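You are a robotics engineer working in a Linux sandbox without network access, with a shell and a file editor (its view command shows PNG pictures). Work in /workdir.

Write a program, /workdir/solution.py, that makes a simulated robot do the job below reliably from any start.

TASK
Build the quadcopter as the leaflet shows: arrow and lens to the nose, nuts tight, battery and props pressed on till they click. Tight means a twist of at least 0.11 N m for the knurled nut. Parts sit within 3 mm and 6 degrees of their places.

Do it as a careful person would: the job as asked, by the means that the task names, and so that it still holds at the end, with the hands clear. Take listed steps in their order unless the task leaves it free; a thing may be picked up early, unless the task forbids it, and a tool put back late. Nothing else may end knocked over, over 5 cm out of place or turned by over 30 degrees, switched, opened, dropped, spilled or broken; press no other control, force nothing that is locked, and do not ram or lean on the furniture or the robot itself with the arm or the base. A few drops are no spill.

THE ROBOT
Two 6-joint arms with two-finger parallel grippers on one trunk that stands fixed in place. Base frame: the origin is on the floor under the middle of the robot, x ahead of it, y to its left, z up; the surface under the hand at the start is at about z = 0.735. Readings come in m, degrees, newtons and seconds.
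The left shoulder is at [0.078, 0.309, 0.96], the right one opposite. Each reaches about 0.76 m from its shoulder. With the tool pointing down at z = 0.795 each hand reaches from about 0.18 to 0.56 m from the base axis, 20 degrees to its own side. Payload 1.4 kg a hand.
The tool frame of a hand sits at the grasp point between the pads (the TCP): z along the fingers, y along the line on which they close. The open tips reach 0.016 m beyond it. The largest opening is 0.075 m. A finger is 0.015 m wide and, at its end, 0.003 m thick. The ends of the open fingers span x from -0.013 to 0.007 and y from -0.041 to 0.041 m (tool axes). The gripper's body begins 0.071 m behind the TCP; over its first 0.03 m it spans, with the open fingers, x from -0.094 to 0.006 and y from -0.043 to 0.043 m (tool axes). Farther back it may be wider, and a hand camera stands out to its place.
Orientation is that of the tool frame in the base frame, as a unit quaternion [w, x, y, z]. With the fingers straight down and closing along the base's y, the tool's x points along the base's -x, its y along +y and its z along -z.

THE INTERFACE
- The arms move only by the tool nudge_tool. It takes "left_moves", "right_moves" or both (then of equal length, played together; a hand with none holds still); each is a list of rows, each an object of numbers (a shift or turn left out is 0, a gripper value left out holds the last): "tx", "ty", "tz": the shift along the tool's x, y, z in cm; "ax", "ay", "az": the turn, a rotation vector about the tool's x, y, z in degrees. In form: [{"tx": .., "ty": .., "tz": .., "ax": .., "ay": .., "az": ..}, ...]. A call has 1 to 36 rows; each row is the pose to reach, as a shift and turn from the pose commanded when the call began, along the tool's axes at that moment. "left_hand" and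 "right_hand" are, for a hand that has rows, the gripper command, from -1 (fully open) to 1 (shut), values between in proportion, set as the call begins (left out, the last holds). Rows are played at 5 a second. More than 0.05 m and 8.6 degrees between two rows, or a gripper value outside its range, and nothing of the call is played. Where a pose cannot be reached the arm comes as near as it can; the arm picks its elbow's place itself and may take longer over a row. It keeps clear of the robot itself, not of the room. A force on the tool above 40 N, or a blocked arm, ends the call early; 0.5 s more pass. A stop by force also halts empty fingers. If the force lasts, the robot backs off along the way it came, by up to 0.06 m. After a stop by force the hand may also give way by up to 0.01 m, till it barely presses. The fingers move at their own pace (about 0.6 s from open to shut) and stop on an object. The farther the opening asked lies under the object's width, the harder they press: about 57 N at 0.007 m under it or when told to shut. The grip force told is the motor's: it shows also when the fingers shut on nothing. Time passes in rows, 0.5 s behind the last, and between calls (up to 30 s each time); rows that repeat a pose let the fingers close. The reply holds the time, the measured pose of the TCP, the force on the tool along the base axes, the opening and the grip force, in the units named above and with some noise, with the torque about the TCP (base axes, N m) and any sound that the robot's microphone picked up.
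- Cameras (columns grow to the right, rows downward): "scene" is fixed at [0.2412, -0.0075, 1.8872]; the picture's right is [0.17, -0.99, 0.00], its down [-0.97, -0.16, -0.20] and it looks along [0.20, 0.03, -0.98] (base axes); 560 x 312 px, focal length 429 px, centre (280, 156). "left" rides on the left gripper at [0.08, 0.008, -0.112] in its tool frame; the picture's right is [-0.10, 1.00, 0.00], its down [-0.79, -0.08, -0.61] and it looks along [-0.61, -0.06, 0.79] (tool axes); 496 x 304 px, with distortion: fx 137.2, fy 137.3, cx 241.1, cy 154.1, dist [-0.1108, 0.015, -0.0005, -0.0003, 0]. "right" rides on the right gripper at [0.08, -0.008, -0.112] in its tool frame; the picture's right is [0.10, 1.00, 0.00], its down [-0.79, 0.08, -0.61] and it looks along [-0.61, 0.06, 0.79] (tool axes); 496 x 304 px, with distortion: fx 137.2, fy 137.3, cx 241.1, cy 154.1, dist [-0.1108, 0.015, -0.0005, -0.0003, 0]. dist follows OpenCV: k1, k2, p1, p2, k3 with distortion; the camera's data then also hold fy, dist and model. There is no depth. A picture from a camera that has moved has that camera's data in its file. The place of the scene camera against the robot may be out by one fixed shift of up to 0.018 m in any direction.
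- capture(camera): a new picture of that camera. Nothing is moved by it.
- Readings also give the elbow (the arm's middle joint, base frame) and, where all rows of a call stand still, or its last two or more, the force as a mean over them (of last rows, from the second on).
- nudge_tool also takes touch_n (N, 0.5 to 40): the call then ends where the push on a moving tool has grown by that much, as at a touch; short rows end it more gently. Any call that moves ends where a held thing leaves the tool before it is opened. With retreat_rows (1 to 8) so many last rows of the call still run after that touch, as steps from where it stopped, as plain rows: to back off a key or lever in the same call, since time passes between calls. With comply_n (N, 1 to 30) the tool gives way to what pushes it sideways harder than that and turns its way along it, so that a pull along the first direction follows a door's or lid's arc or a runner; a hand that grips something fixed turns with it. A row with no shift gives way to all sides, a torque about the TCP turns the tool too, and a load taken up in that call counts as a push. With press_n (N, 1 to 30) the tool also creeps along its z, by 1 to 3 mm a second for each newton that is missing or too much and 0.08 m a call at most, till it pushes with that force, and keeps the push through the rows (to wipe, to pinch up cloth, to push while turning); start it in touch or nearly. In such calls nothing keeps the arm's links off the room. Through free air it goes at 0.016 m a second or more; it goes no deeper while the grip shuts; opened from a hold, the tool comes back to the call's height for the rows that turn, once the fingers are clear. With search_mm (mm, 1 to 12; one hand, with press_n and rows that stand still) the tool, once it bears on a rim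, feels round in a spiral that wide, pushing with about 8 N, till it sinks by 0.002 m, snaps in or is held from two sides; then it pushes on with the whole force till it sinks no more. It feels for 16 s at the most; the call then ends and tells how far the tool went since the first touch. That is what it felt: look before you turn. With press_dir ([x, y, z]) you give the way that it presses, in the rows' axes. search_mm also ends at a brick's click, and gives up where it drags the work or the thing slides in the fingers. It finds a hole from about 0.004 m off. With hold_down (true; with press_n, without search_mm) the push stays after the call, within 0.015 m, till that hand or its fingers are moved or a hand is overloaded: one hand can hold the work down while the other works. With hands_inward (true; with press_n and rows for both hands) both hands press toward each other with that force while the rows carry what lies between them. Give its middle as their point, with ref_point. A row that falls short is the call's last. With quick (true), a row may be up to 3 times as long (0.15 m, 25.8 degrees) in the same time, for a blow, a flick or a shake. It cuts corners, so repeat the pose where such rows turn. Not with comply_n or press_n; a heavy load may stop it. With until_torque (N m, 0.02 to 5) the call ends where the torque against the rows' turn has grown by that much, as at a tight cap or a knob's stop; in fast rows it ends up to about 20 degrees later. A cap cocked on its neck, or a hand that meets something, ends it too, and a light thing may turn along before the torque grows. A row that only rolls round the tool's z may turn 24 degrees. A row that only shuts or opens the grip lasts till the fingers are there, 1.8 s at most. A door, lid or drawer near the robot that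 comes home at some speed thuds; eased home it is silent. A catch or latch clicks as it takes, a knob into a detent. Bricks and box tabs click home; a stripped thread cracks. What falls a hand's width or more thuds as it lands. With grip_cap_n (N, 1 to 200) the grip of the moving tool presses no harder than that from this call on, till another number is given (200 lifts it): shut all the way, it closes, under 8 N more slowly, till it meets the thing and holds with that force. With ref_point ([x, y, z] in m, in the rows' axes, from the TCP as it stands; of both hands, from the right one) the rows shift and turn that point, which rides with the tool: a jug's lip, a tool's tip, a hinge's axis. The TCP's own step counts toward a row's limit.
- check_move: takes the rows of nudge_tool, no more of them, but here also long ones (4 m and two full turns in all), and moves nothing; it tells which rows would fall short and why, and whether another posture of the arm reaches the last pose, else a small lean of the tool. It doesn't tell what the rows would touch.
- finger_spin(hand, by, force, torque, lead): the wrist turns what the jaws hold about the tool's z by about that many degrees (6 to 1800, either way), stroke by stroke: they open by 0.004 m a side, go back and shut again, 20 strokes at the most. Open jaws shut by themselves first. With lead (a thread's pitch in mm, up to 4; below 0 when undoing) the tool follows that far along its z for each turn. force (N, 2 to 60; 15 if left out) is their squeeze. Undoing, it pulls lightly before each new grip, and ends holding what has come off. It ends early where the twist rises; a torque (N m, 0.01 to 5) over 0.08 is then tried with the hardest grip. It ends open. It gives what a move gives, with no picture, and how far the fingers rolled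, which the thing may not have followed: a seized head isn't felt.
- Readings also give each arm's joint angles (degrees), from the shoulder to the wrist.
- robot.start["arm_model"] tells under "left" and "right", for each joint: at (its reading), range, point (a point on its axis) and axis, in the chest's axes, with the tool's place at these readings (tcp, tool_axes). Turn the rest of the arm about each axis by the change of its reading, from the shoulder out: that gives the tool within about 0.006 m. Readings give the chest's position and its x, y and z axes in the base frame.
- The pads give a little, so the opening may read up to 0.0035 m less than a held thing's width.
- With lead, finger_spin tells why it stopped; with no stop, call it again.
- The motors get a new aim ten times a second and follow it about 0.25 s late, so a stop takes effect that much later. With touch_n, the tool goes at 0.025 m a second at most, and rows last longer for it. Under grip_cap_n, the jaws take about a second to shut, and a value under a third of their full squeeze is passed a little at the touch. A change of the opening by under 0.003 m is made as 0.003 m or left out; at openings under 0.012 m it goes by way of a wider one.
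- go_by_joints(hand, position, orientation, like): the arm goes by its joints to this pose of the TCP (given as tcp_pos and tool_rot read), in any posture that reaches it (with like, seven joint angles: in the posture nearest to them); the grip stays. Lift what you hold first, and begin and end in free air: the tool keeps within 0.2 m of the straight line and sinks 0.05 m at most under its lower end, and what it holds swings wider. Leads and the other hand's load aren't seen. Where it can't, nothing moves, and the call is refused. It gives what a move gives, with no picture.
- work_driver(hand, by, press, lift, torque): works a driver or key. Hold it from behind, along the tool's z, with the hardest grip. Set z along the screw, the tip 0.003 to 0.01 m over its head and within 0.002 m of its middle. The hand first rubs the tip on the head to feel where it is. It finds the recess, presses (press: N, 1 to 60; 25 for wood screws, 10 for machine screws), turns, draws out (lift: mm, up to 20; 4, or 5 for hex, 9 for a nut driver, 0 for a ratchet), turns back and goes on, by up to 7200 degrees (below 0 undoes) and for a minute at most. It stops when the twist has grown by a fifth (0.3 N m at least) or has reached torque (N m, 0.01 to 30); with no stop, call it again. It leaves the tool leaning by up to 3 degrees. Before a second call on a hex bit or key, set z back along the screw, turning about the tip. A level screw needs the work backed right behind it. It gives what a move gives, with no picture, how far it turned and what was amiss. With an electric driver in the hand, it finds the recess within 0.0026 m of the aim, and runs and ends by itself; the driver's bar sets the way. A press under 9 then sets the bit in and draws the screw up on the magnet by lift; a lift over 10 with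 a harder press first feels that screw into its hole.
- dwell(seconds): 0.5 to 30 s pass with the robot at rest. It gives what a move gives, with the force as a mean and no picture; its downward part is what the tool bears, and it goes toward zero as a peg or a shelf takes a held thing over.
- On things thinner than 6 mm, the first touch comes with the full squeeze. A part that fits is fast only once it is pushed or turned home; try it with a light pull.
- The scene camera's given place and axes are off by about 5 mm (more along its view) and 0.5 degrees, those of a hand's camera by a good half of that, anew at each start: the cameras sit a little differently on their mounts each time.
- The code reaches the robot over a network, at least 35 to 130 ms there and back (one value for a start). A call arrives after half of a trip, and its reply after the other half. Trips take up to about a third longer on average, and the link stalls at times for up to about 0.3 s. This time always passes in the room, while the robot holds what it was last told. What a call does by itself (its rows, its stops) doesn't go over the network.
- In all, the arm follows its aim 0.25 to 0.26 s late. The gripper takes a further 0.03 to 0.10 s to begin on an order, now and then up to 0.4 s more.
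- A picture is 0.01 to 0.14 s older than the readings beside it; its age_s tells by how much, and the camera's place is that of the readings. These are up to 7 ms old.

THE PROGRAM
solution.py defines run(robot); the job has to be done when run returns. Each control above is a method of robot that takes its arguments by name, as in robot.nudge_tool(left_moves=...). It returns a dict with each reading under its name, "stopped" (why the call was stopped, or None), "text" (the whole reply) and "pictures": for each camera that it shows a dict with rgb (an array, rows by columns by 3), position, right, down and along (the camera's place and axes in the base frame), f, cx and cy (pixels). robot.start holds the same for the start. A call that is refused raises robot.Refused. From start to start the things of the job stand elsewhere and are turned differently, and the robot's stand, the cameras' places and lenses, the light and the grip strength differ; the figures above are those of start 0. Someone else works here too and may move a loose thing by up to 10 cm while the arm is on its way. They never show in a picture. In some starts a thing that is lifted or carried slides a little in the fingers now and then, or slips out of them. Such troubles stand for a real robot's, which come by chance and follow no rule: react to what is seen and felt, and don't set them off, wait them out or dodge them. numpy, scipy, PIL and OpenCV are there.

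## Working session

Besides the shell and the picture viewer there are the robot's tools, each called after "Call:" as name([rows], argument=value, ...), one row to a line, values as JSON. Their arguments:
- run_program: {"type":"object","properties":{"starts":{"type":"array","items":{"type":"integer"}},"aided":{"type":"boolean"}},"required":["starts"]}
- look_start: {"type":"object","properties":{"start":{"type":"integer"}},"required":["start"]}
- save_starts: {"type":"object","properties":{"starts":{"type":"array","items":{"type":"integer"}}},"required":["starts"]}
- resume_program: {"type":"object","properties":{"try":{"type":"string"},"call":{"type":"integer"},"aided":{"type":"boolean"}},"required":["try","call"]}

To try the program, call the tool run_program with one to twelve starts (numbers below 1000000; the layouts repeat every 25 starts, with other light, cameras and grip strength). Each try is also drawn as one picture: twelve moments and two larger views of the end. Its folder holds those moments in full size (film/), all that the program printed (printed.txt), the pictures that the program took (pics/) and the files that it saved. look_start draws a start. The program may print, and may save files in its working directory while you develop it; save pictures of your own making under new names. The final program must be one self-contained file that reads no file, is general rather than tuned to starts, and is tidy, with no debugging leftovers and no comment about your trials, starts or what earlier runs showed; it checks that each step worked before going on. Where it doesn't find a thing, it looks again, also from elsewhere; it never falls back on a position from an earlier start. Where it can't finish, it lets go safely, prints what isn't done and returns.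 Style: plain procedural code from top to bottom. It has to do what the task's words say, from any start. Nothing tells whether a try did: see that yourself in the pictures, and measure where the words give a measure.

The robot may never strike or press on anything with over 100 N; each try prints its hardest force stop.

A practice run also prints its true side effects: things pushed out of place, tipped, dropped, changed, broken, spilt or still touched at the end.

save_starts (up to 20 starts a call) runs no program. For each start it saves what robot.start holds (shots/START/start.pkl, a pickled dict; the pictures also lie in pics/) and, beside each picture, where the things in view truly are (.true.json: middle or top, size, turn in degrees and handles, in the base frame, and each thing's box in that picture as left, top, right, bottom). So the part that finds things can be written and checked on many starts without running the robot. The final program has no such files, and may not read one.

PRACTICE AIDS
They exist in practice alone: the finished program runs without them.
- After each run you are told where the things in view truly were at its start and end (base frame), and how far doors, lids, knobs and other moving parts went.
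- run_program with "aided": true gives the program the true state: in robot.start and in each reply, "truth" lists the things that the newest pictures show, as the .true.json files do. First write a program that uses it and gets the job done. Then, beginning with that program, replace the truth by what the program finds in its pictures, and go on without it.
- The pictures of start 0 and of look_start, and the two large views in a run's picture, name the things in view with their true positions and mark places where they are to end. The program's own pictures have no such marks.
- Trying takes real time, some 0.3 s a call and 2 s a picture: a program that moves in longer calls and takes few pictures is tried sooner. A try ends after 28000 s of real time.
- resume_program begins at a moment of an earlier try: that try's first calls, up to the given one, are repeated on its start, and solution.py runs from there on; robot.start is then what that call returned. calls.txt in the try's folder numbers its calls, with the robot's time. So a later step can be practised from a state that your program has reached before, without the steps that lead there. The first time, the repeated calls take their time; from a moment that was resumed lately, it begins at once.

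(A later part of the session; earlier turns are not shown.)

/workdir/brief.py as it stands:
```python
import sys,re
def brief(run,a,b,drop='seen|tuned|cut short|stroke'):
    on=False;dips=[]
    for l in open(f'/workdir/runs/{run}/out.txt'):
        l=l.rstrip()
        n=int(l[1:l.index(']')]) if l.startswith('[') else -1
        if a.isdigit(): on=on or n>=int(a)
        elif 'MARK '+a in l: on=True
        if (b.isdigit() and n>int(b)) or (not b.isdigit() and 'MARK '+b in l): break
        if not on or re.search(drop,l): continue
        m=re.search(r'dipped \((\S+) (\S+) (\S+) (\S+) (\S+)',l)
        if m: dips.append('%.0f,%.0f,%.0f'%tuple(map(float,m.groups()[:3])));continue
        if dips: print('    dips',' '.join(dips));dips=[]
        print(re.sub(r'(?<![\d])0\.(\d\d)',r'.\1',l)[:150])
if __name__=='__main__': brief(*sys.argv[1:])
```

View /workdir/runs/025_start132/film.png

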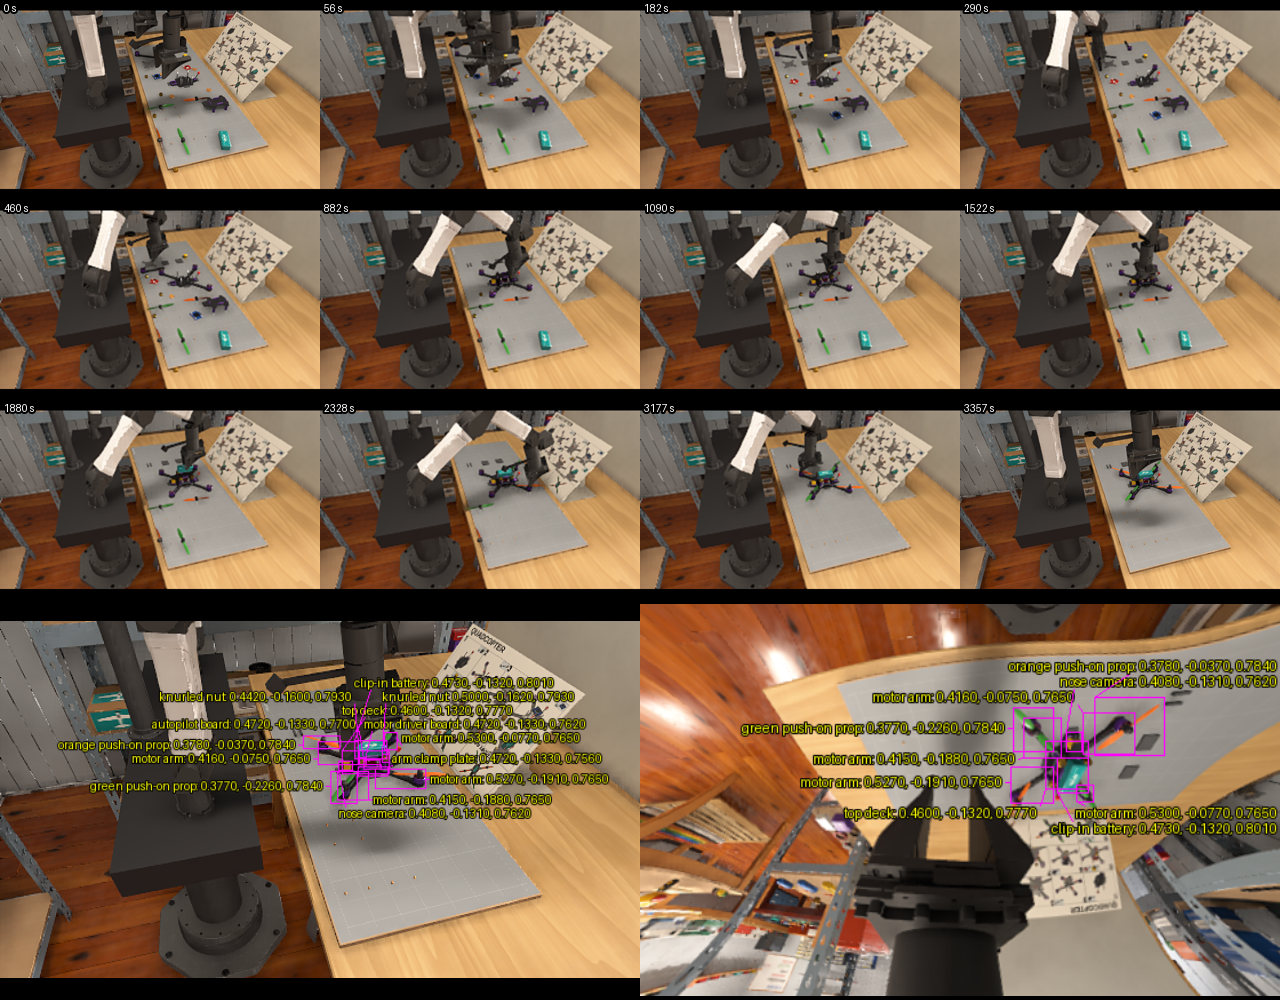

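```bash
cd /workdir && python3 brief.py 025_start132 1110 1304 'tuned|cut short|stroke' | cut -c1-120 | awk '/rub/{printf "%s/%s/%s ", $3,$4,$5; r=1; next} {if(r)print ""; r=0; print}' | head -80
```

```text
[1110] over (81 .71 1.2) (380 .83 29) (2.2 6.1 27 .29 -.59 .62) (14.3 27 107 43 88 -14.0)
[1112]  seen (84 .79 .78) (308 .87 6.9) (-.00 .00)
    dips 2,-1,0 2,-1,0
1.7/-1.9/-.16 -1.5/-1.8/.04 6.8/-1.7/.20 3.0/-1.5/.00 10.8/.12/-1.3 2.6/-.78/-1.5 8.7/4.1/-3.2 
[1128] over (81 .74 1.8) (382 .82 19.3) (-1.2 5.8 25 .14 -.35 -.91) (14.1 27 108 42 88 -13.5)
[1130]  seen (85 .77 2.2) (317 .85 4.9) (.00 .00)
    dips 5,1,0 4,2,0
3.5/-4.6/.07 .04/-4.7/-.00 8.3/-3.5/-1.1 3.2/-3.3/-1.2 6.3/-2.7/-1.6 -.64/-5.2/-2.1 4.8/-3.9/-1.8 -2.2/-4.4/-2.0 3.6/-3.5/-1.9 -2.9/-3.9/-2.2 3.3/-2.7/-1.9 -2.4/-2.6/-1.7 3.3/-1.9/-1.7 -2.2/-2.0/-1.5 4.2/5.2/-1.9 
[1153] over (81 .73 2.3) (394 .81 25) (1.1 7.9 28 .48 -.69 -.23) (14.1 27 107 43 88 -14.5)
[1155]  seen (84 .77 2.3) (318 .87 5.1) (.00 .00)
    dips 2,0,0 2,0,0
2.1/-2.5/.15 -2.6/-2.3/.25 5.5/-1.9/.08 -4.6/-1.3/.11 2.2/-.85/.25 -8.6/-.34/.06 -.56/1.6/-.57 -5.3/2.2/-1.2 -.19/2.7/-1.0 -4.6/3.1/-1.1 -.25/2.9/-.94 -5.8/3.3/-1.2 -.14/4.0/-.48 
[1176] over (81 .79 2.6) (368 .88 8.9) (-2.1 1.6 27 .14 -.06 .49) (13.7 27 108 43 88 -15.4)
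[1178]  seen (83 .76 2.8) (323 .89 2.7) (-.00 .00)
    dips 2,2,0 2,1,0
4.0/-1.9/.31 .60/-2.2/.41 8.5/-1.7/.14 5.2/-.34/-.88 11.9/.19/-.65 -.61/1.2/-1.1 9.7/2.1/-1.4 -2.7/4.6/-1.5 
[1194] over (80 .76 3.0) (393 .84 23) (-3.0 6.6 28 .33 -.37 -2.9) (13.6 27 107 43 88 -14.8)
[1196]  seen (83 .78 2.9) (316 .83 4.1) (-.00 -.00)
    dips 4,-0,0 3,-1,0
4.1/-3.1/.06 1.0/-3.1/.16 10.6/-3.0/.28 4.7/-2.6/-.49 13.2/-2.3/-.76 9.3/-1.5/-1.7 12.8/.96/-1.7 7.8/1.4/-1.9 11.1/3.5/-2.5 6.9/4.0/-2.8 10.7/4.8/-2.7 
[1215] over (81 .77 3.6) (373 .84 7.2) (.86 2.9 27 .30 -.38 -.47) (12.9 27 107 43 88 -18.2)
[1217]  seen (83 .79 3.4) (322 .85 3.1) (-.00 .00)
    dips -0,-1,-1 -1,-0,-5
[1221]    down (-.05 -.26 1.6 -.40 .37 .02) (.01 -.50 5.2)
[1222]   pressed 16 16 (-.01 -.37 1.6 -.36 .18 .03) (-.71 .83 2.7) 13.5
[1223] TEXT heard: snap
[1223]   pressed 24 24 (-.60 -.10 .32 -.34 .09 .13) (-.25 -.19 2.8) 13.5
[1227] seated? 96 .74 (.02 -.03 .50 .35 -.16 1.0)
[1231] SQUARE green prop 2 -4.9 frame 1.7 room 21
[1234] down (-.08 -.65 -1.6 -.03 .31 -.45) (-.78 .33 -.71) (12.8 31 109 37 88 -20)
[1237]   square green prop 2 -5.3 frame 1.4 force .50 (-91 -110 46)
[1240]   square green prop 2 -5.6 frame .97 force .50 (-92 -110 46)
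[1243]   square green prop 2 -5.8 frame .66 force 1.2 (-92 -109 46)
[1246]   square green prop 2 -5.7 frame .30 force 1.2 (-93 -109 46)
[1249]   square green prop 2 -5.2 frame .11 force 1.2 (-94 -109 46)
[1252]   square green prop 2 -4.9 frame -.13 force 1.2 (-94 -108 46)
[1255]   square green prop 2 -4.2 frame -.25 force 1.2 (-95 -107 46)
[1258]   square green prop 2 -3.7 frame -.14 force 1.9 (-95 -107 46)
[1261]   square green prop 2 -3.3 frame -.30 force 1.9 (-96 -107 46)
[1264]   square green prop 2 -2.7 frame -.89 force 1.9 (-97 -105 46)
[1267]   square green prop 2 -2.1 frame -1.2 force 1.9 (-98 -104 46)
[1270]   square green prop 2 -1.8 frame -1.3 force 2.6 (-98 -104 46)
[1273]   square green prop 2 -1.6 frame -1.4 force 3.3 (-99 -104 46)
[1276]   square green prop 2 -1.3 frame -1.3 force 4.0 (-99 -104 46)
[1279]   square green prop 2 -.81 frame -1.3 force 4.7 (-99 -103 46)
[1285] SQUARE green prop 2 -1.9 frame -1.5 room 21
[1288] down (-.29 -.30 -1.3 -.07 .22 -.07) (.58 -.22 .61) (13.7 30 111 37 88 -14.2)
[1291]   square green prop 2 -1.6 frame -1.4 force .50 (-99 -103 46)
[1294]   square green prop 2 -1.2 frame -1.3 force 1.2 (-99 -103 46)
[1297]   square green prop 2 -.70 frame -1.2 force 1.9 (-99 -102 46)
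[1303] SQUARE green prop 2 -1.4 frame -1.3 room 21
[1304] MARK orange prop 2 t=2946 real=6788
[1304] PLAN orange prop 2 right False 3 11.8 14.4 53 52
```

```bash
cd /workdir && python3 brief.py 025_start122 "check" 3000 'tuned|cut short|stroke| down' | cut -c1-100 | sed 's/ prop / /; s/square //' | head -50;  python3 brief.py 025_start118 "orange prop 2" "check" 'tuned|cut short|stroke| down' | grep -i square | cut -c1-100 | sed 's/ prop / /; s/square //'
```

```text
[1251] MARK check t=2802 real=6425
[1255] SQUARE green 1 1.9 frame -2.4 room 20
[1261] SQUARE green 2 -3.9 frame -2.3 room 27
[1267]   green 2 -3.6 frame -2.1 force .50 (-95 -93 44)
[1270]   green 2 -2.4 frame -1.8 force 1.2 (-95 -93 44)
[1273]   green 2 -1.5 frame -1.4 force 1.9 (-95 -93 44)
[1276]   green 2 -.70 frame -1.00 force 2.6 (-95 -93 44)
[1282] SQUARE green 2 -3.1 frame -1.8 room 27
[1288]   green 2 -2.8 frame -1.6 force .50 (-95 -94 44)
[1291]   green 2 -2.1 frame -1.6 force .50 (-96 -94 44)
[1294]   green 2 -1.4 frame -1.3 force 1.2 (-96 -94 44)
[1297]   green 2 -.73 frame -.96 force 1.9 (-96 -94 44)
[1303] SQUARE green 2 -2.8 frame -1.8 room 19.8
[1309]   green 2 -2.4 frame -1.7 force .50 (-96 -94 44)
[1312]   green 2 -1.7 frame -1.5 force 1.2 (-96 -94 44)
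[1315]   green 2 -.87 frame -1.1 force 1.9 (-96 -94 44)
[1321] SQUARE green 2 -2.7 frame -1.8 room 27
[1325] SQUARE orange 1 -2.7 frame -2.0 room 20
[1331]   orange 1 -2.9 frame -1.9 force .50 (90 -98 44)
[1334]   orange 1 -2.8 frame -1.8 force 1.2 (90 -98 44)
[1337]   orange 1 -3.0 frame -1.9 force 1.9 (90 -98 44)
[1340]   orange 1 -3.0 frame -1.9 force 2.6 (90 -98 44)
[1343]   orange 1 -2.8 frame -2.0 force 3.3 (90 -99 44)
[1346]   orange 1 -2.8 frame -2.1 force 4.0 (89 -99 44)
[1349]   orange 1 -2.6 frame -2.2 force 4.7 (89 -99 44)
[1352]   orange 1 -2.6 frame -2.2 force 5.4 (89 -100 44)
[1355]   orange 1 -2.4 frame -2.3 force 6.1 (88 -100 44)
[1358]   orange 1 -2.0 frame -2.3 force 6.8 (88 -100 44)
[1361]   orange 1 -1.8 frame -2.3 force 7.5 (88 -101 44)
[1367] SQUARE orange 1 -1.4 frame -2.3 room 1.4
[1368] MARK end t=2974 real=6768
[1370] The quadcopter is built.
[1370] real 6772 s cpu 325 s
[1168] SQUARE orange 2 -4.7 frame -1.6 room 22
[1174]   orange 2 -4.3 frame -1.7 force .50 (-95 93 46)
[1177]   orange 2 -3.5 frame -1.6 force 1.2 (-94 94 46)
[1180]   orange 2 -2.6 frame -1.2 force 1.9 (-94 94 46)
[1183]   orange 2 -1.9 frame -1.0 force 2.6 (-94 94 46)
[1186]   orange 2 -1.3 frame -.94 force 3.3 (-94 94 46)
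[1189]   orange 2 -.73 frame -.82 force 4.0 (-94 94 46)
[1195] SQUARE orange 2 -3.0 frame -1.6 room 29
[1201]   orange 2 -2.9 frame -1.4 force .50 (-95 95 46)
[1204]   orange 2 -2.3 frame -1.4 force 1.2 (-95 96 46)
[1207]   orange 2 -1.6 frame -1.1 force 1.9 (-95 96 46)
[1210]   orange 2 -.92 frame -.78 force 2.6 (-95 96 46)
[1216] SQUARE orange 2 -3.0 frame -1.6 room 29
[1222]   orange 2 -2.5 frame -1.4 force .50 (-94 94 47)
[1225]   orange 2 -1.8 frame -1.2 force 1.2 (-94 94 47)
[1228]   orange 2 -.86 frame -.96 force 1.9 (-94 95 47)
[1234] SQUARE orange 2 -2.8 frame -1.6 room 29
```

```bash
cd /workdir && sed -n '1,/^def take_in/p' src/g_see.py; cat ed.py; grep -n "FROM_SITE\|'frame'" src/*.py | cut -c1-170
```

```text
# ---------------------------------------------------------------- fitting the shapes to the pictures

def scene_now(hand=None):
    """The shapes and poses of all that is known, by name; a hand's fingers and its load if one is given."""
    scene = {name: (SHAPES[name], WORLD['board']) for name in ('board', 'table')}
    scene.update({name: (SHAPES[thing['kind']], place_of(name)) for name, thing in THINGS.items()
                  if thing['known'] and thing['hand'] in (None, hand)})
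    if hand:
        scene['fingers'] = make_shape(finger_solids(ARMS[hand]['opening'])), tool_pose(hand)
    return scene


def camera_pose(hand):
    return tool_pose(hand) @ ARMS[hand]['mount']


def coarse_pixels(view, step=6):
    rows, columns = view['image'].shape[:2]
    return np.mgrid[step // 2:columns:step, step // 2:rows:step].reshape(2, -1).T


def balance(view, scene):
    """Scales the picture's colours so that the lit board is white."""
    pixels = coarse_pixels(view)
    colour = cast(list(scene.values()), view['T'][:3, 3], rays_through(view, pixels))[3]
    seen = view['image'][pixels[:, 1], pixels[:, 0]][colour == COLOUR_ID['mat']]
    seen = seen[np.ptp(seen, axis=1) < 0.25 * seen.mean(1)]
    if len(seen) > 30:
        level = seen.mean(1)
        low, high = np.percentile(level, [50, 90])
        view['image'] /= np.median(seen[(level >= low) & (level <= high)], axis=0)


def nearest_edges(offsets, merits, shift, scale):
    """For each outline sample moved by the shift: the way to its likeliest edge and that edge's weight."""
    miss = offsets - shift[..., None]
    weight = merits / (1 + (miss / scale) ** 2) ** 2
    best = weight.argmax(-1)[..., None]
    return np.take_along_axis(miss, best, -1)[..., 0], np.take_along_axis(weight, best, -1)[..., 0]


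def best_start(B, offsets, merits, reach):
    """Tries several starting guesses z, for which the samples move by B z, and gives the best outcome."""
    some = slice(None, None, 1 + len(B) // 250)
    B, offsets, merits = B[some], offsets[some], merits[some]
    ways = np.linalg.svd(B, full_matrices=False)[2][:6]
    B = B @ ways.T
    z = np.random.default_rng(0).normal(size=(32, len(ways))) * np.linspace(0, 1.6, 32)[:, None]
    for scale in np.geomspace(max(reach / 4, 1), 0.8, 7):
        miss, weight = nearest_edges(offsets, merits, z @ B.T, scale)
        weight = weight / scale ** 2
        H = (B.T * weight[:, None]) @ B + np.eye(len(ways))
        z = z + np.linalg.solve(H, ((weight * miss) @ B - z)[..., None])[..., 0]
    worth = nearest_edges(offsets, merits, z @ B.T, 1.2)[1].sum(1) - 0.7 * (z * z).sum(1)
    return z[worth.argmax()] @ ways


def fit_outlines(view, scene, names, S, swell):
    """Finds the twists of the named shapes (and the change in how far bright areas swell) that suit the picture.

    S is their spread beforehand. Gives the twists, the information on them, and for each shape the
    number of outline samples in view and the share of them that found an edge.
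    """
    values, vectors = np.linalg.eigh(S)
    L = vectors * np.sqrt(np.maximum(values, 0))
    z, unsure, wanted = np.zeros(len(S)), np.eye(len(S)), [list(scene).index(name) for name in names]
    for attempt in range(4):
        y, moved = L @ z, list(scene.values())
        for i, k in enumerate(wanted):
            moved[k] = moved[k][0], nudged(moved[k][1], y[6 * i:6 * i + 6])
        samples = outline_samples(view, moved, wanted)
        if samples is None:
            return None
        G, J = pixel_slopes(view, samples['world'], samples['normal']), np.zeros((len(samples['world']), len(S)))
        for i, k in enumerate(wanted):
            own = samples['thing'] == k
            J[own, 6 * i:6 * i + 6] = np.c_[G[own], np.cross(samples['world'][own] - moved[k][1][:3, 3], G[own])]
        J[:, -1] = np.clip((PALETTE[samples['inside']] - PALETTE[samples['outside']]).mean(1) / 0.4, -1, 1)
        B = J @ L
        reach = int(np.clip(2.5 + 3 * np.percentile(np.sqrt(((B @ unsure) * B).sum(1)), 80), 2, 16 if not attempt else 6))
        offsets, merits = find_edges(view, samples, reach)
        offsets, weighted = offsets - J[:, -1:] * (swell + y[-1]), merits * samples['weight'][:, None]
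        step = best_start(B, offsets, weighted, reach) if not attempt and reach > 2 else np.zeros(len(S))
        for scale in (1.5, 1.0, 0.7, 0.7):
            miss, weight = nearest_edges(offsets, weighted, B @ step, scale)
            unsure = np.linalg.inv((B.T * weight) @ B / 0.6 ** 2 + np.eye(len(S)))
            step += unsure @ (B.T @ (weight * miss) / 0.6 ** 2 - z - step)
        z += step
        if attempt and np.percentile(abs(B @ step), 90) < 0.5:
            break
    found = (np.minimum(merits / 0.3, 1) * (abs(offsets - (B @ step)[:, None]) < 1)).max(1) * samples['weight']
    counts = np.array([samples['weight'][samples['thing'] == k].sum() for k in wanted])
    shares = np.array([found[samples['thing'] == k].sum() for k in wanted]) / (counts + 1e-9)
    return L @ z, (J.T * weight) @ J / 0.6 ** 2, counts, shares, z @ z


def take_in(hand, view, names, least_share=0.0):
def sub(f,a,b):
    f='/workdir/src/'+f if '/' not in f else f
    s=open(f).read(); assert s.count(a)==1,(f,a,s.count(a)); open(f,'w').write(s.replace(a,b))
def func(f,name,new):
    """replace a whole top-level function"""
    import re
    f='/workdir/src/'+f if '/' not in f else f
    s=open(f).read();m=re.search(r'^def %s\(.*?(?=^\S|\Z)'%name,s.replace('\n)','\n )'),re.S|re.M)
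    i=s.index('def %s('%name);j=i+1
    m=re.search(r'\n\n\n(?=\S)',s[i:]);j=i+m.start()+1 if m else len(s)
    open(f,'w').write(s[:i]+new.strip('\n')+'\n'+s[j:] if new.strip() else s[:i]+s[j+2:])
src/c_parts.py:90:    'frame': frame_solids(),
src/f_belief.py:4:KIT = {'frame': 1, 'arm': 4, 'clamp': 1, 'driver': 1, 'camera': 1, 'autopilot': 1, 'deck': 1, 'nut': 4, 'battery': 1,
src/g_see.py:160:            dbg('the frame has moved', stayed, moved, twist_between(np.eye(4), THINGS['frame']['T']) * TW)
src/j_find.py:136:        put('frame', np.eye(4), spreads((.4, .4, .1), (.05, .05, .4)))
src/j_find.py:137:        THINGS['frame'].update(placed=True, seat=np.eye(4))
src/j_find.py:140:        count, share, _ = take_in(hand, view, ['frame'], 2)
src/l_plan.py:55:CARRIERS = {**dict.fromkeys(KIT, 'frame'), 'battery': 'deck', 'green prop': 'arm', 'orange prop': 'arm'}
src/l_plan.py:64:    for kind, T in [('frame', np.eye(4))] + [('arm', seat) for seat in SEATS['arm'][0]]:
src/l_plan.py:69:FROM_SITE = site_distances()
src/l_plan.py:95:               key=lambda name: np.linalg.norm((THINGS[name]['seat'] - seat)[:2, 3]), default='frame')
src/l_plan.py:124:    edge = cv2.dilate(((heights([name]) < 0) | (FROM_SITE < 24)).astype(np.uint8), np.ones((9, 9)))
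src/n_fix.py:174:    frame, now = THINGS['frame']['T'], goal_of(name)[:3, 3]
src/n_fix.py:197:        (way, miss), before, turned = off_square(name), goal_of(name), heading(THINGS['frame']['T'][:3, 0])
src/n_fix.py:198:        dbg('  square', name, miss / MM, 'frame', turned, 'force', force, tool_pose(hand)[:3, 3] / MM)
src/n_fix.py:219:        dbg('SQUARE', name, off_square(name)[1] / MM, 'frame', heading(THINGS['frame']['T'][:3, 0]), 'room', room / MM)
src/o_job.py:100:    costs[(height_at(maps[8], points) != 0).any(1) | (height_at(FROM_SITE, points) < 16).any(1)] += 100
src/o_job.py:107:            and height_at(FROM_SITE, carry(thing['T'], SKIN[thing['kind']])).min() < 14]
src/o_job.py:148:    undone = [name for name, thing in THINGS.items() if name != 'frame' and not thing.get('fast')]
```

```bash
cd /workdir && wc -l src/*.py && cat ed.py && cat src/a_math.py src/b_solid.py src/c_parts.py
```

```text
    75 src/a_math.py
    95 src/b_solid.py
   102 src/c_parts.py
   110 src/d_cam.py
    73 src/e_arm.py
   186 src/f_belief.py
   184 src/g_see.py
   131 src/h_room.py
   190 src/i_move.py
   177 src/j_find.py
   162 src/k_spot.py
   271 src/l_plan.py
   326 src/m_skill.py
   227 src/n_fix.py
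   149 src/o_job.py
  2458 total
def sub(f,a,b):
    f='/workdir/src/'+f if '/' not in f else f
    s=open(f).read(); assert s.count(a)==1,(f,a,s.count(a)); open(f,'w').write(s.replace(a,b))
def func(f,name,new):
    """replace a whole top-level function"""
    import re
    f='/workdir/src/'+f if '/' not in f else f
    s=open(f).read();m=re.search(r'^def %s\(.*?(?=^\S|\Z)'%name,s.replace('\n)','\n )'),re.S|re.M)
    i=s.index('def %s('%name);j=i+1
    m=re.search(r'\n\n\n(?=\S)',s[i:]);j=i+m.start()+1 if m else len(s)
    open(f,'w').write(s[:i]+new.strip('\n')+'\n'+s[j:] if new.strip() else s[:i]+s[j+2:])
import copy

import cv2
import numpy as np
from scipy import fft
from scipy.optimize import linprog
from scipy.spatial.transform import Rotation

# ---------------------------------------------------------------- poses

MM = 0.001
UP = np.array([0.0, 0.0, 1.0])


def unit(v):
    v = np.asarray(v, float)
    return v / (np.linalg.norm(v, axis=-1, keepdims=True) + 1e-12)


def turn(axis, degrees):
    """Rotation matrices about a coordinate axis (0, 1 or 2)."""
    a = np.radians(np.asarray(degrees, float))
    R = np.zeros(a.shape + (3, 3))
    i, j = (axis + 1) % 3, (axis + 2) % 3
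    R[..., axis, axis] = 1
    R[..., i, i] = R[..., j, j] = np.cos(a)
    R[..., j, i] = np.sin(a)
    R[..., i, j] = -np.sin(a)
    return R


def pose(p=(0, 0, 0), R=np.eye(3)):
    p, R = np.asarray(p, float), np.asarray(R, float)
    T = np.zeros(np.broadcast_shapes(p.shape[:-1], R.shape[:-2]) + (4, 4))
    T[..., :3, :3], T[..., :3, 3], T[..., 3, 3] = R, p, 1
    return T


def inverse(T):
    R = np.swapaxes(T[..., :3, :3], -1, -2)
    return pose(-(R @ T[..., :3, 3:])[..., 0], R)


def carry(T, points):
    """Points (n, 3) moved by one pose or by a stack of poses."""
    return points @ np.swapaxes(T[..., :3, :3], -1, -2) + T[..., None, :3, 3]


def shifted(T, step):
    return pose(T[..., :3, 3] + step, T[..., :3, :3])


def nudged(T, twist):
    """T shifted and turned about its own origin, both in the outer axes."""
    return pose(T[:3, 3] + twist[:3], Rotation.from_rotvec(twist[3:]).as_matrix() @ T[:3, :3])


def twist_between(A, B):
    return np.r_[B[:3, 3] - A[:3, 3], Rotation.from_matrix(B[:3, :3] @ A[:3, :3].T).as_rotvec()]


def gap_between(A, B):
    """Distance in mm and angle in degrees."""
    twist = twist_between(A, B)
    return np.linalg.norm(twist[:3]) / MM, np.degrees(np.linalg.norm(twist[3:]))


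def heading(v):
    return np.degrees(np.arctan2(v[..., 1], v[..., 0]))


def lean(T):
    return np.degrees(np.arccos(np.clip(T[..., 2, 2], -1, 1)))


# ---------------------------------------------------------------- shapes made of convex solids

COLOURS = {
    'mat': (1, 1, 1), 'wood': (1.15, .94, .65), 'cork': (1.15, .81, .48), 'dark': (.3, .3, .3), 'grey': (.5, .5, .5),
    'silver': (.9, .9, .9), 'white': (1.15, 1.15, 1.15), 'purple': (.36, .2, .5), 'red': (1.05, .3, .25),
    'blue': (.3, .5, .9), 'yellow': (.8, .62, .15), 'brass': (.65, .5, .17), 'teal': (.22, .52, .5),
    'green': (.23, .48, .21), 'orange': (1.25, .65, .24), 'hand': (.3, .3, .3), 'none': (1, 1, 1)}
COLOUR_ID = {name: i for i, name in enumerate(COLOURS)}
PALETTE = np.array(list(COLOURS.values()), float)


def loft(colour, low, z0, high, z1, at=np.eye(4)):
    """A convex solid between two outlines (mm, anticlockwise)."""
    low, high = np.array(low, float), np.array(high, float)
    points = np.r_[np.c_[low, np.full(len(low), z0)], np.c_[high, np.full(len(high), z1)]]
    return colour, carry(at, points) * MM


def slab(colour, outline, z0, z1, at=np.eye(4)):
    return loft(colour, outline, z0, outline, z1, at)


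def oblong(x0, x1, y0, y1):
    return [(x0, y0), (x1, y0), (x1, y1), (x0, y1)]


def mirrored(half):
    """An outline from its half at positive y, given with x rising."""
    return [(x, -y) for x, y in half] + [(x, y) for x, y in half[::-1]]


def ring(x, y, r, n=16):
    a = np.arange(n) * 2 * np.pi / n
    r = r / np.cos(np.pi / n) ** (2 / 3)
    return np.c_[x + r * np.cos(a), y + r * np.sin(a)]


def rod(colour, x, y, r, z0, z1, top=None, at=np.eye(4)):
    n = 16 if r > 3 else 8
    return loft(colour, ring(x, y, r, n), z0, ring(x, y, top or r, n), z1, at)


def make_shape(solids):
    """Corner points, face planes and edges of a list of solids."""
    planes = np.zeros((len(solids), 18, 4))
    planes[..., 3] = -1
    edges, spans, count = [], [], 0
    for s, (_, v) in enumerate(solids):
        n = len(v) // 2
        for f, face in enumerate([[i, (i + 1) % n, n + (i + 1) % n, n + i] for i in range(n)]
                                 + [list(range(n)), list(range(n, 2 * n))]):
            centre = v[face].mean(0)
            normal = unit(np.cross(v[face] - centre, np.roll(v[face], -1, 0) - centre).sum(0) * 1e6)
            normal *= np.sign(normal @ (centre - v.mean(0)))
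            planes[s, f] = np.r_[normal, -normal @ centre]
        for i in range(n):
            j = (i + 1) % n
            edges += [(count + a, count + b, s, f, g) for a, b, f, g in
                      ((i, j, i, n), (n + i, n + j, i, n + 1), (j, n + j, i, j))]
        spans.append(slice(count, count + 2 * n))
        count += 2 * n
    points = np.concatenate([v for _, v in solids])
    centres = np.array([v.mean(0) for _, v in solids])
    middle = (points.min(0) + points.max(0)) / 2
    return {'points': points, 'planes': planes, 'edges': np.array(edges), 'centres': centres, 'spans': spans,
            'radii': np.array([np.linalg.norm(v - v.mean(0), axis=1).max() for _, v in solids]),
            'colour': np.array([COLOUR_ID[c] for c, _ in solids]),
            'middle': middle, 'radius': np.linalg.norm(points - middle, axis=1).max()}


def cast(scene, origin, rays):
    """For unit rays: distance to the first solid met, its thing's number in the scene, its number and colour."""
    depth = np.full(len(rays), 9.0)
    thing, solid = np.full(len(rays), -1), np.full(len(rays), -1)
    colour = np.full(len(rays), COLOUR_ID['none'])
    for k, (shape, T) in enumerate(scene):
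        o, d = (origin - T[:3, 3]) @ T[:3, :3], rays @ T[:3, :3]
        to = shape['middle'] - o
        near = np.nonzero(to @ to - np.maximum(d @ to, 0) ** 2 < shape['radius'] ** 2)[0]
        to = shape['centres'] - o
        i, s = np.nonzero((to * to).sum(1) - np.maximum(d[near] @ to.T, 0) ** 2 < shape['radii'] ** 2)
        if not len(i):
            continue
        i, planes = near[i], shape['planes']
        height = (planes[..., :3] @ o + planes[..., 3])[s]
        slope = np.einsum('nfk,nk->nf', planes[s, :, :3], d[i]) + 1e-12
        t = -height / slope
        enter, leave = np.where(slope < 0, t, 0).max(1), np.where(slope > 0, t, 9).min(1)
        hit = np.nonzero((enter < leave) & (enter > 0) & (enter < depth[i]))[0]
        hit = hit[np.argsort(-enter[hit])]
        i, s = i[hit], s[hit]
        depth[i], thing[i], solid[i], colour[i] = enter[hit], k, s, shape['colour'][s]
    return depth, thing, solid, colour


# ---------------------------------------------------------------- the kit, measured in mm

QUARTERS = [pose(R=turn(2, a)) for a in (0, 90, 180, 270)]
STUD, POST, MOTOR = 29, 15.25, 95
STUD_TOP, POST_TOP, SHAFT_TOP = 49.5, 30.5, 34
ARM_LENGTH, HOLE_PITCH = 93.35, 19.43


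def bevelled(colour, x, y, height, c):
    wide = mirrored([(-x, y - c), (c - x, y), (x - c, y), (x, y - c)])
    narrow = mirrored([(c - x, y - c - .01), (c - x + .01, y - c), (x - c - .01, y - c), (x - c, y - c - .01)])
    return [loft(colour, narrow, 0, wide, c), slab(colour, wide, c, height - c),
            loft(colour, wide, height - c, narrow, height)]


def board_solids():
    """The project board; its frame has the origin under the quadcopter's middle, x to the tail and z up."""
    solids = [slab('mat', oblong(-213.3, 173.3, -448, 448), -1, 0),
              slab('wood', oblong(-213.3, 173.3, -448, 448), -12, -1)]
    solids += [rod('cork', MOTOR, MOTOR, 12.5, 0, 3, at=Q) for Q in QUARTERS]
    return solids + [slab('dark', oblong(x - 20, x + 20, 180, 220), 0, 5.5) for x in (-45, 40)]


def frame_solids():
    mast = pose((58.4, 0, 10.4), turn(1, 28))
    solids = [slab('dark', mirrored([(-44, 20), (-37, 37), (37, 37), (44, 18)]), 0, 3),
              slab('dark', mirrored([(43.99, 18), (67, 11.7)]), 0, 3),
              slab('dark', mirrored([(-77, 11), (-70, 17), (-43.99, 20)]), 0, 3),
              slab('purple', oblong(53, 63.8, -6.7, 6.7), 3, 10.4),
              rod('dark', 0, 0, 1.5, 0, 31.7, at=mast), rod('red', 0, 0, 5.6, 31.7, 48.2, at=mast)]
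    solids += [slab('grey', oblong(*tab), 0, 4.5) for tab in
               ((-15, 15, 37.6, 47.4), (-15, 15, -47.4, -37.6), (67.5, 76.7, -12, 12), (-86.7, -77.5, -12, 12))]
    for Q in QUARTERS:
        solids += [slab('purple', oblong(10.7, 12.8, -12.8, 12.8), 3, 9.3, pose((-59, 0, 0)) @ Q),
                   rod('silver', STUD, STUD, 2.4, 3, STUD_TOP, at=Q), rod('silver', POST, POST, 1.5, 3, POST_TOP, at=Q)]
    return solids


def arm_solids():
    return [slab('dark', mirrored([(-28.6, 5), (-25, 8), (71.6, 8)]), 0, 5),
            slab('dark', mirrored([(71.59, 8), (86.7, 14), (ARM_LENGTH, 14)]), 0, 5),
            rod('dark', ARM_LENGTH, 0, 14, 0, 9.6), rod('purple', ARM_LENGTH, 0, 13.8, 9.6, 23.3),
            rod('silver', ARM_LENGTH, 0, 2.5, 23.3, SHAFT_TOP - 3)]


def clamp_solids():
    solids = [slab('silver', oblong(-23, 23, -23, 23), 0, 3), rod('dark', 0, 0, 3.8, 3, 3.05)]
    for Q in QUARTERS:
        solids += [slab('silver', [(13.5, 22.99), (22.99, 13.5), (35.5, 26), (35.5, 35.5), (26, 35.5)], 0, 3, Q),
                   rod('dark', STUD, STUD, 2.55, 3, 3.05, at=Q), rod('dark', POST, POST, 1.8, 3, 3.05, at=Q)]
    return solids


def circuit_solids(colour, half):
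    return [slab(colour, oblong(-half, half, -half, half), 2.7, 4.5)] + [
        rod('white', POST, POST, 3.5, z0, z1, at=Q) for Q in QUARTERS for z0, z1 in ((0, 2.7), (4.5, 8))]


def deck_solids():
    solids = [slab('dark', mirrored(half), 26, 29) for half in (
        [(-16.01, 22), (16.01, 22)], [(-40, 19), (-36, 36), (-23, 36), (-16, 22)],
        [(16, 22), (23, 36), (36, 36), (44, 16)], [(-70, 13), (-39.99, 19)])]
    solids += [rod('purple', STUD, STUD, 5, 0, 26, at=Q) for Q in QUARTERS]
    for Q in QUARTERS[::2]:
        solids += [slab('purple', oblong(-13.9, 13.9, 16.8, 19), 29, 38, Q),
                   slab('purple', oblong(37, 39.3, -9.6, 9.6), 29, 33.8, Q)]
    return solids


def prop_solids(colour, pitch):
    return [rod('dark', 0, 0, 7.2, 0, 12.5), rod('dark', 0, 0, 7.2, 12.5, 17, 5.9), rod('dark', 0, 0, 5.9, 17, 20, 2.2)
            ] + [slab(colour, ring(0, 0, 1) * [31.3, 6.8], -.6, .6, Q @ pose((31.9, 0, 4.9), turn(0, pitch)))
                 for Q in QUARTERS[::2]]


def finger_solids(opening):
    sections = [(16, -4.5, 5.8, .6, 3.2), (0, -13.5, 7.4, -.6, 4.4), (-20, -24, 10.6, -1.1, 6), (-40, -38, 8, .1, 17.5)]
    solids = [slab('hand', oblong(-94, 14, -55, 55), -150, -56)]
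    for s in (1, -1):
        outlines = [(oblong(x0, x1, *sorted(s * (opening / MM / 2 + y) for y in ys)), z) for z, x0, x1, *ys in sections]
        solids += [loft('dark', *outlines[i + 1], *outlines[i]) for i in range(2)]
        solids += [loft('hand', *outlines[3], *outlines[2]), loft(
            'hand', oblong(-50, 10, *sorted(s * (opening / MM / 2 + y) for y in (0, 29))), -60, *outlines[3])]
    return solids


SHAPES = {kind: make_shape(solids) for kind, solids in {
    'board': board_solids(),
    'table': [slab('wood', oblong(-230, 400, -600, 600), -40, -12)],
    'frame': frame_solids(),
    'arm': arm_solids(),
    'clamp': clamp_solids(),
    'driver': circuit_solids('blue', 22) + [slab('dark', oblong(-10.7, 10.7, -10.7, 10.7), 4.5, 7.1)],
    'camera': bevelled('yellow', 10, 10, 23, 1.5) + [rod('dark', 0, 0, 5.8, 10, 21, at=pose((0, 0, 15), turn(1, -90)))],
    'autopilot': circuit_solids('red', 20.5) + [
        slab('dark', oblong(5.5, 14.3, -5.4, 5.4), 4.5, 6), slab('white', oblong(-2.01, 2.9, -3.1, 3.1), 4.5, 4.6),
        slab('white', mirrored([(-12.4, .05), (-2, 8.3)]), 4.5, 4.6)],
    'deck': deck_solids(),
    'nut': [rod('brass', 0, 0, 8.25, 0, 11), rod('brass', 0, 0, 8.25, 11, 12, 7.25), rod('dark', 0, 0, 2.6, 12, 12.05)],
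    'battery': bevelled('teal', 36, 16, 28, 3),
    'green prop': prop_solids('green', -17.7),
    'orange prop': prop_solids('orange', 17.7)}.items()}
```

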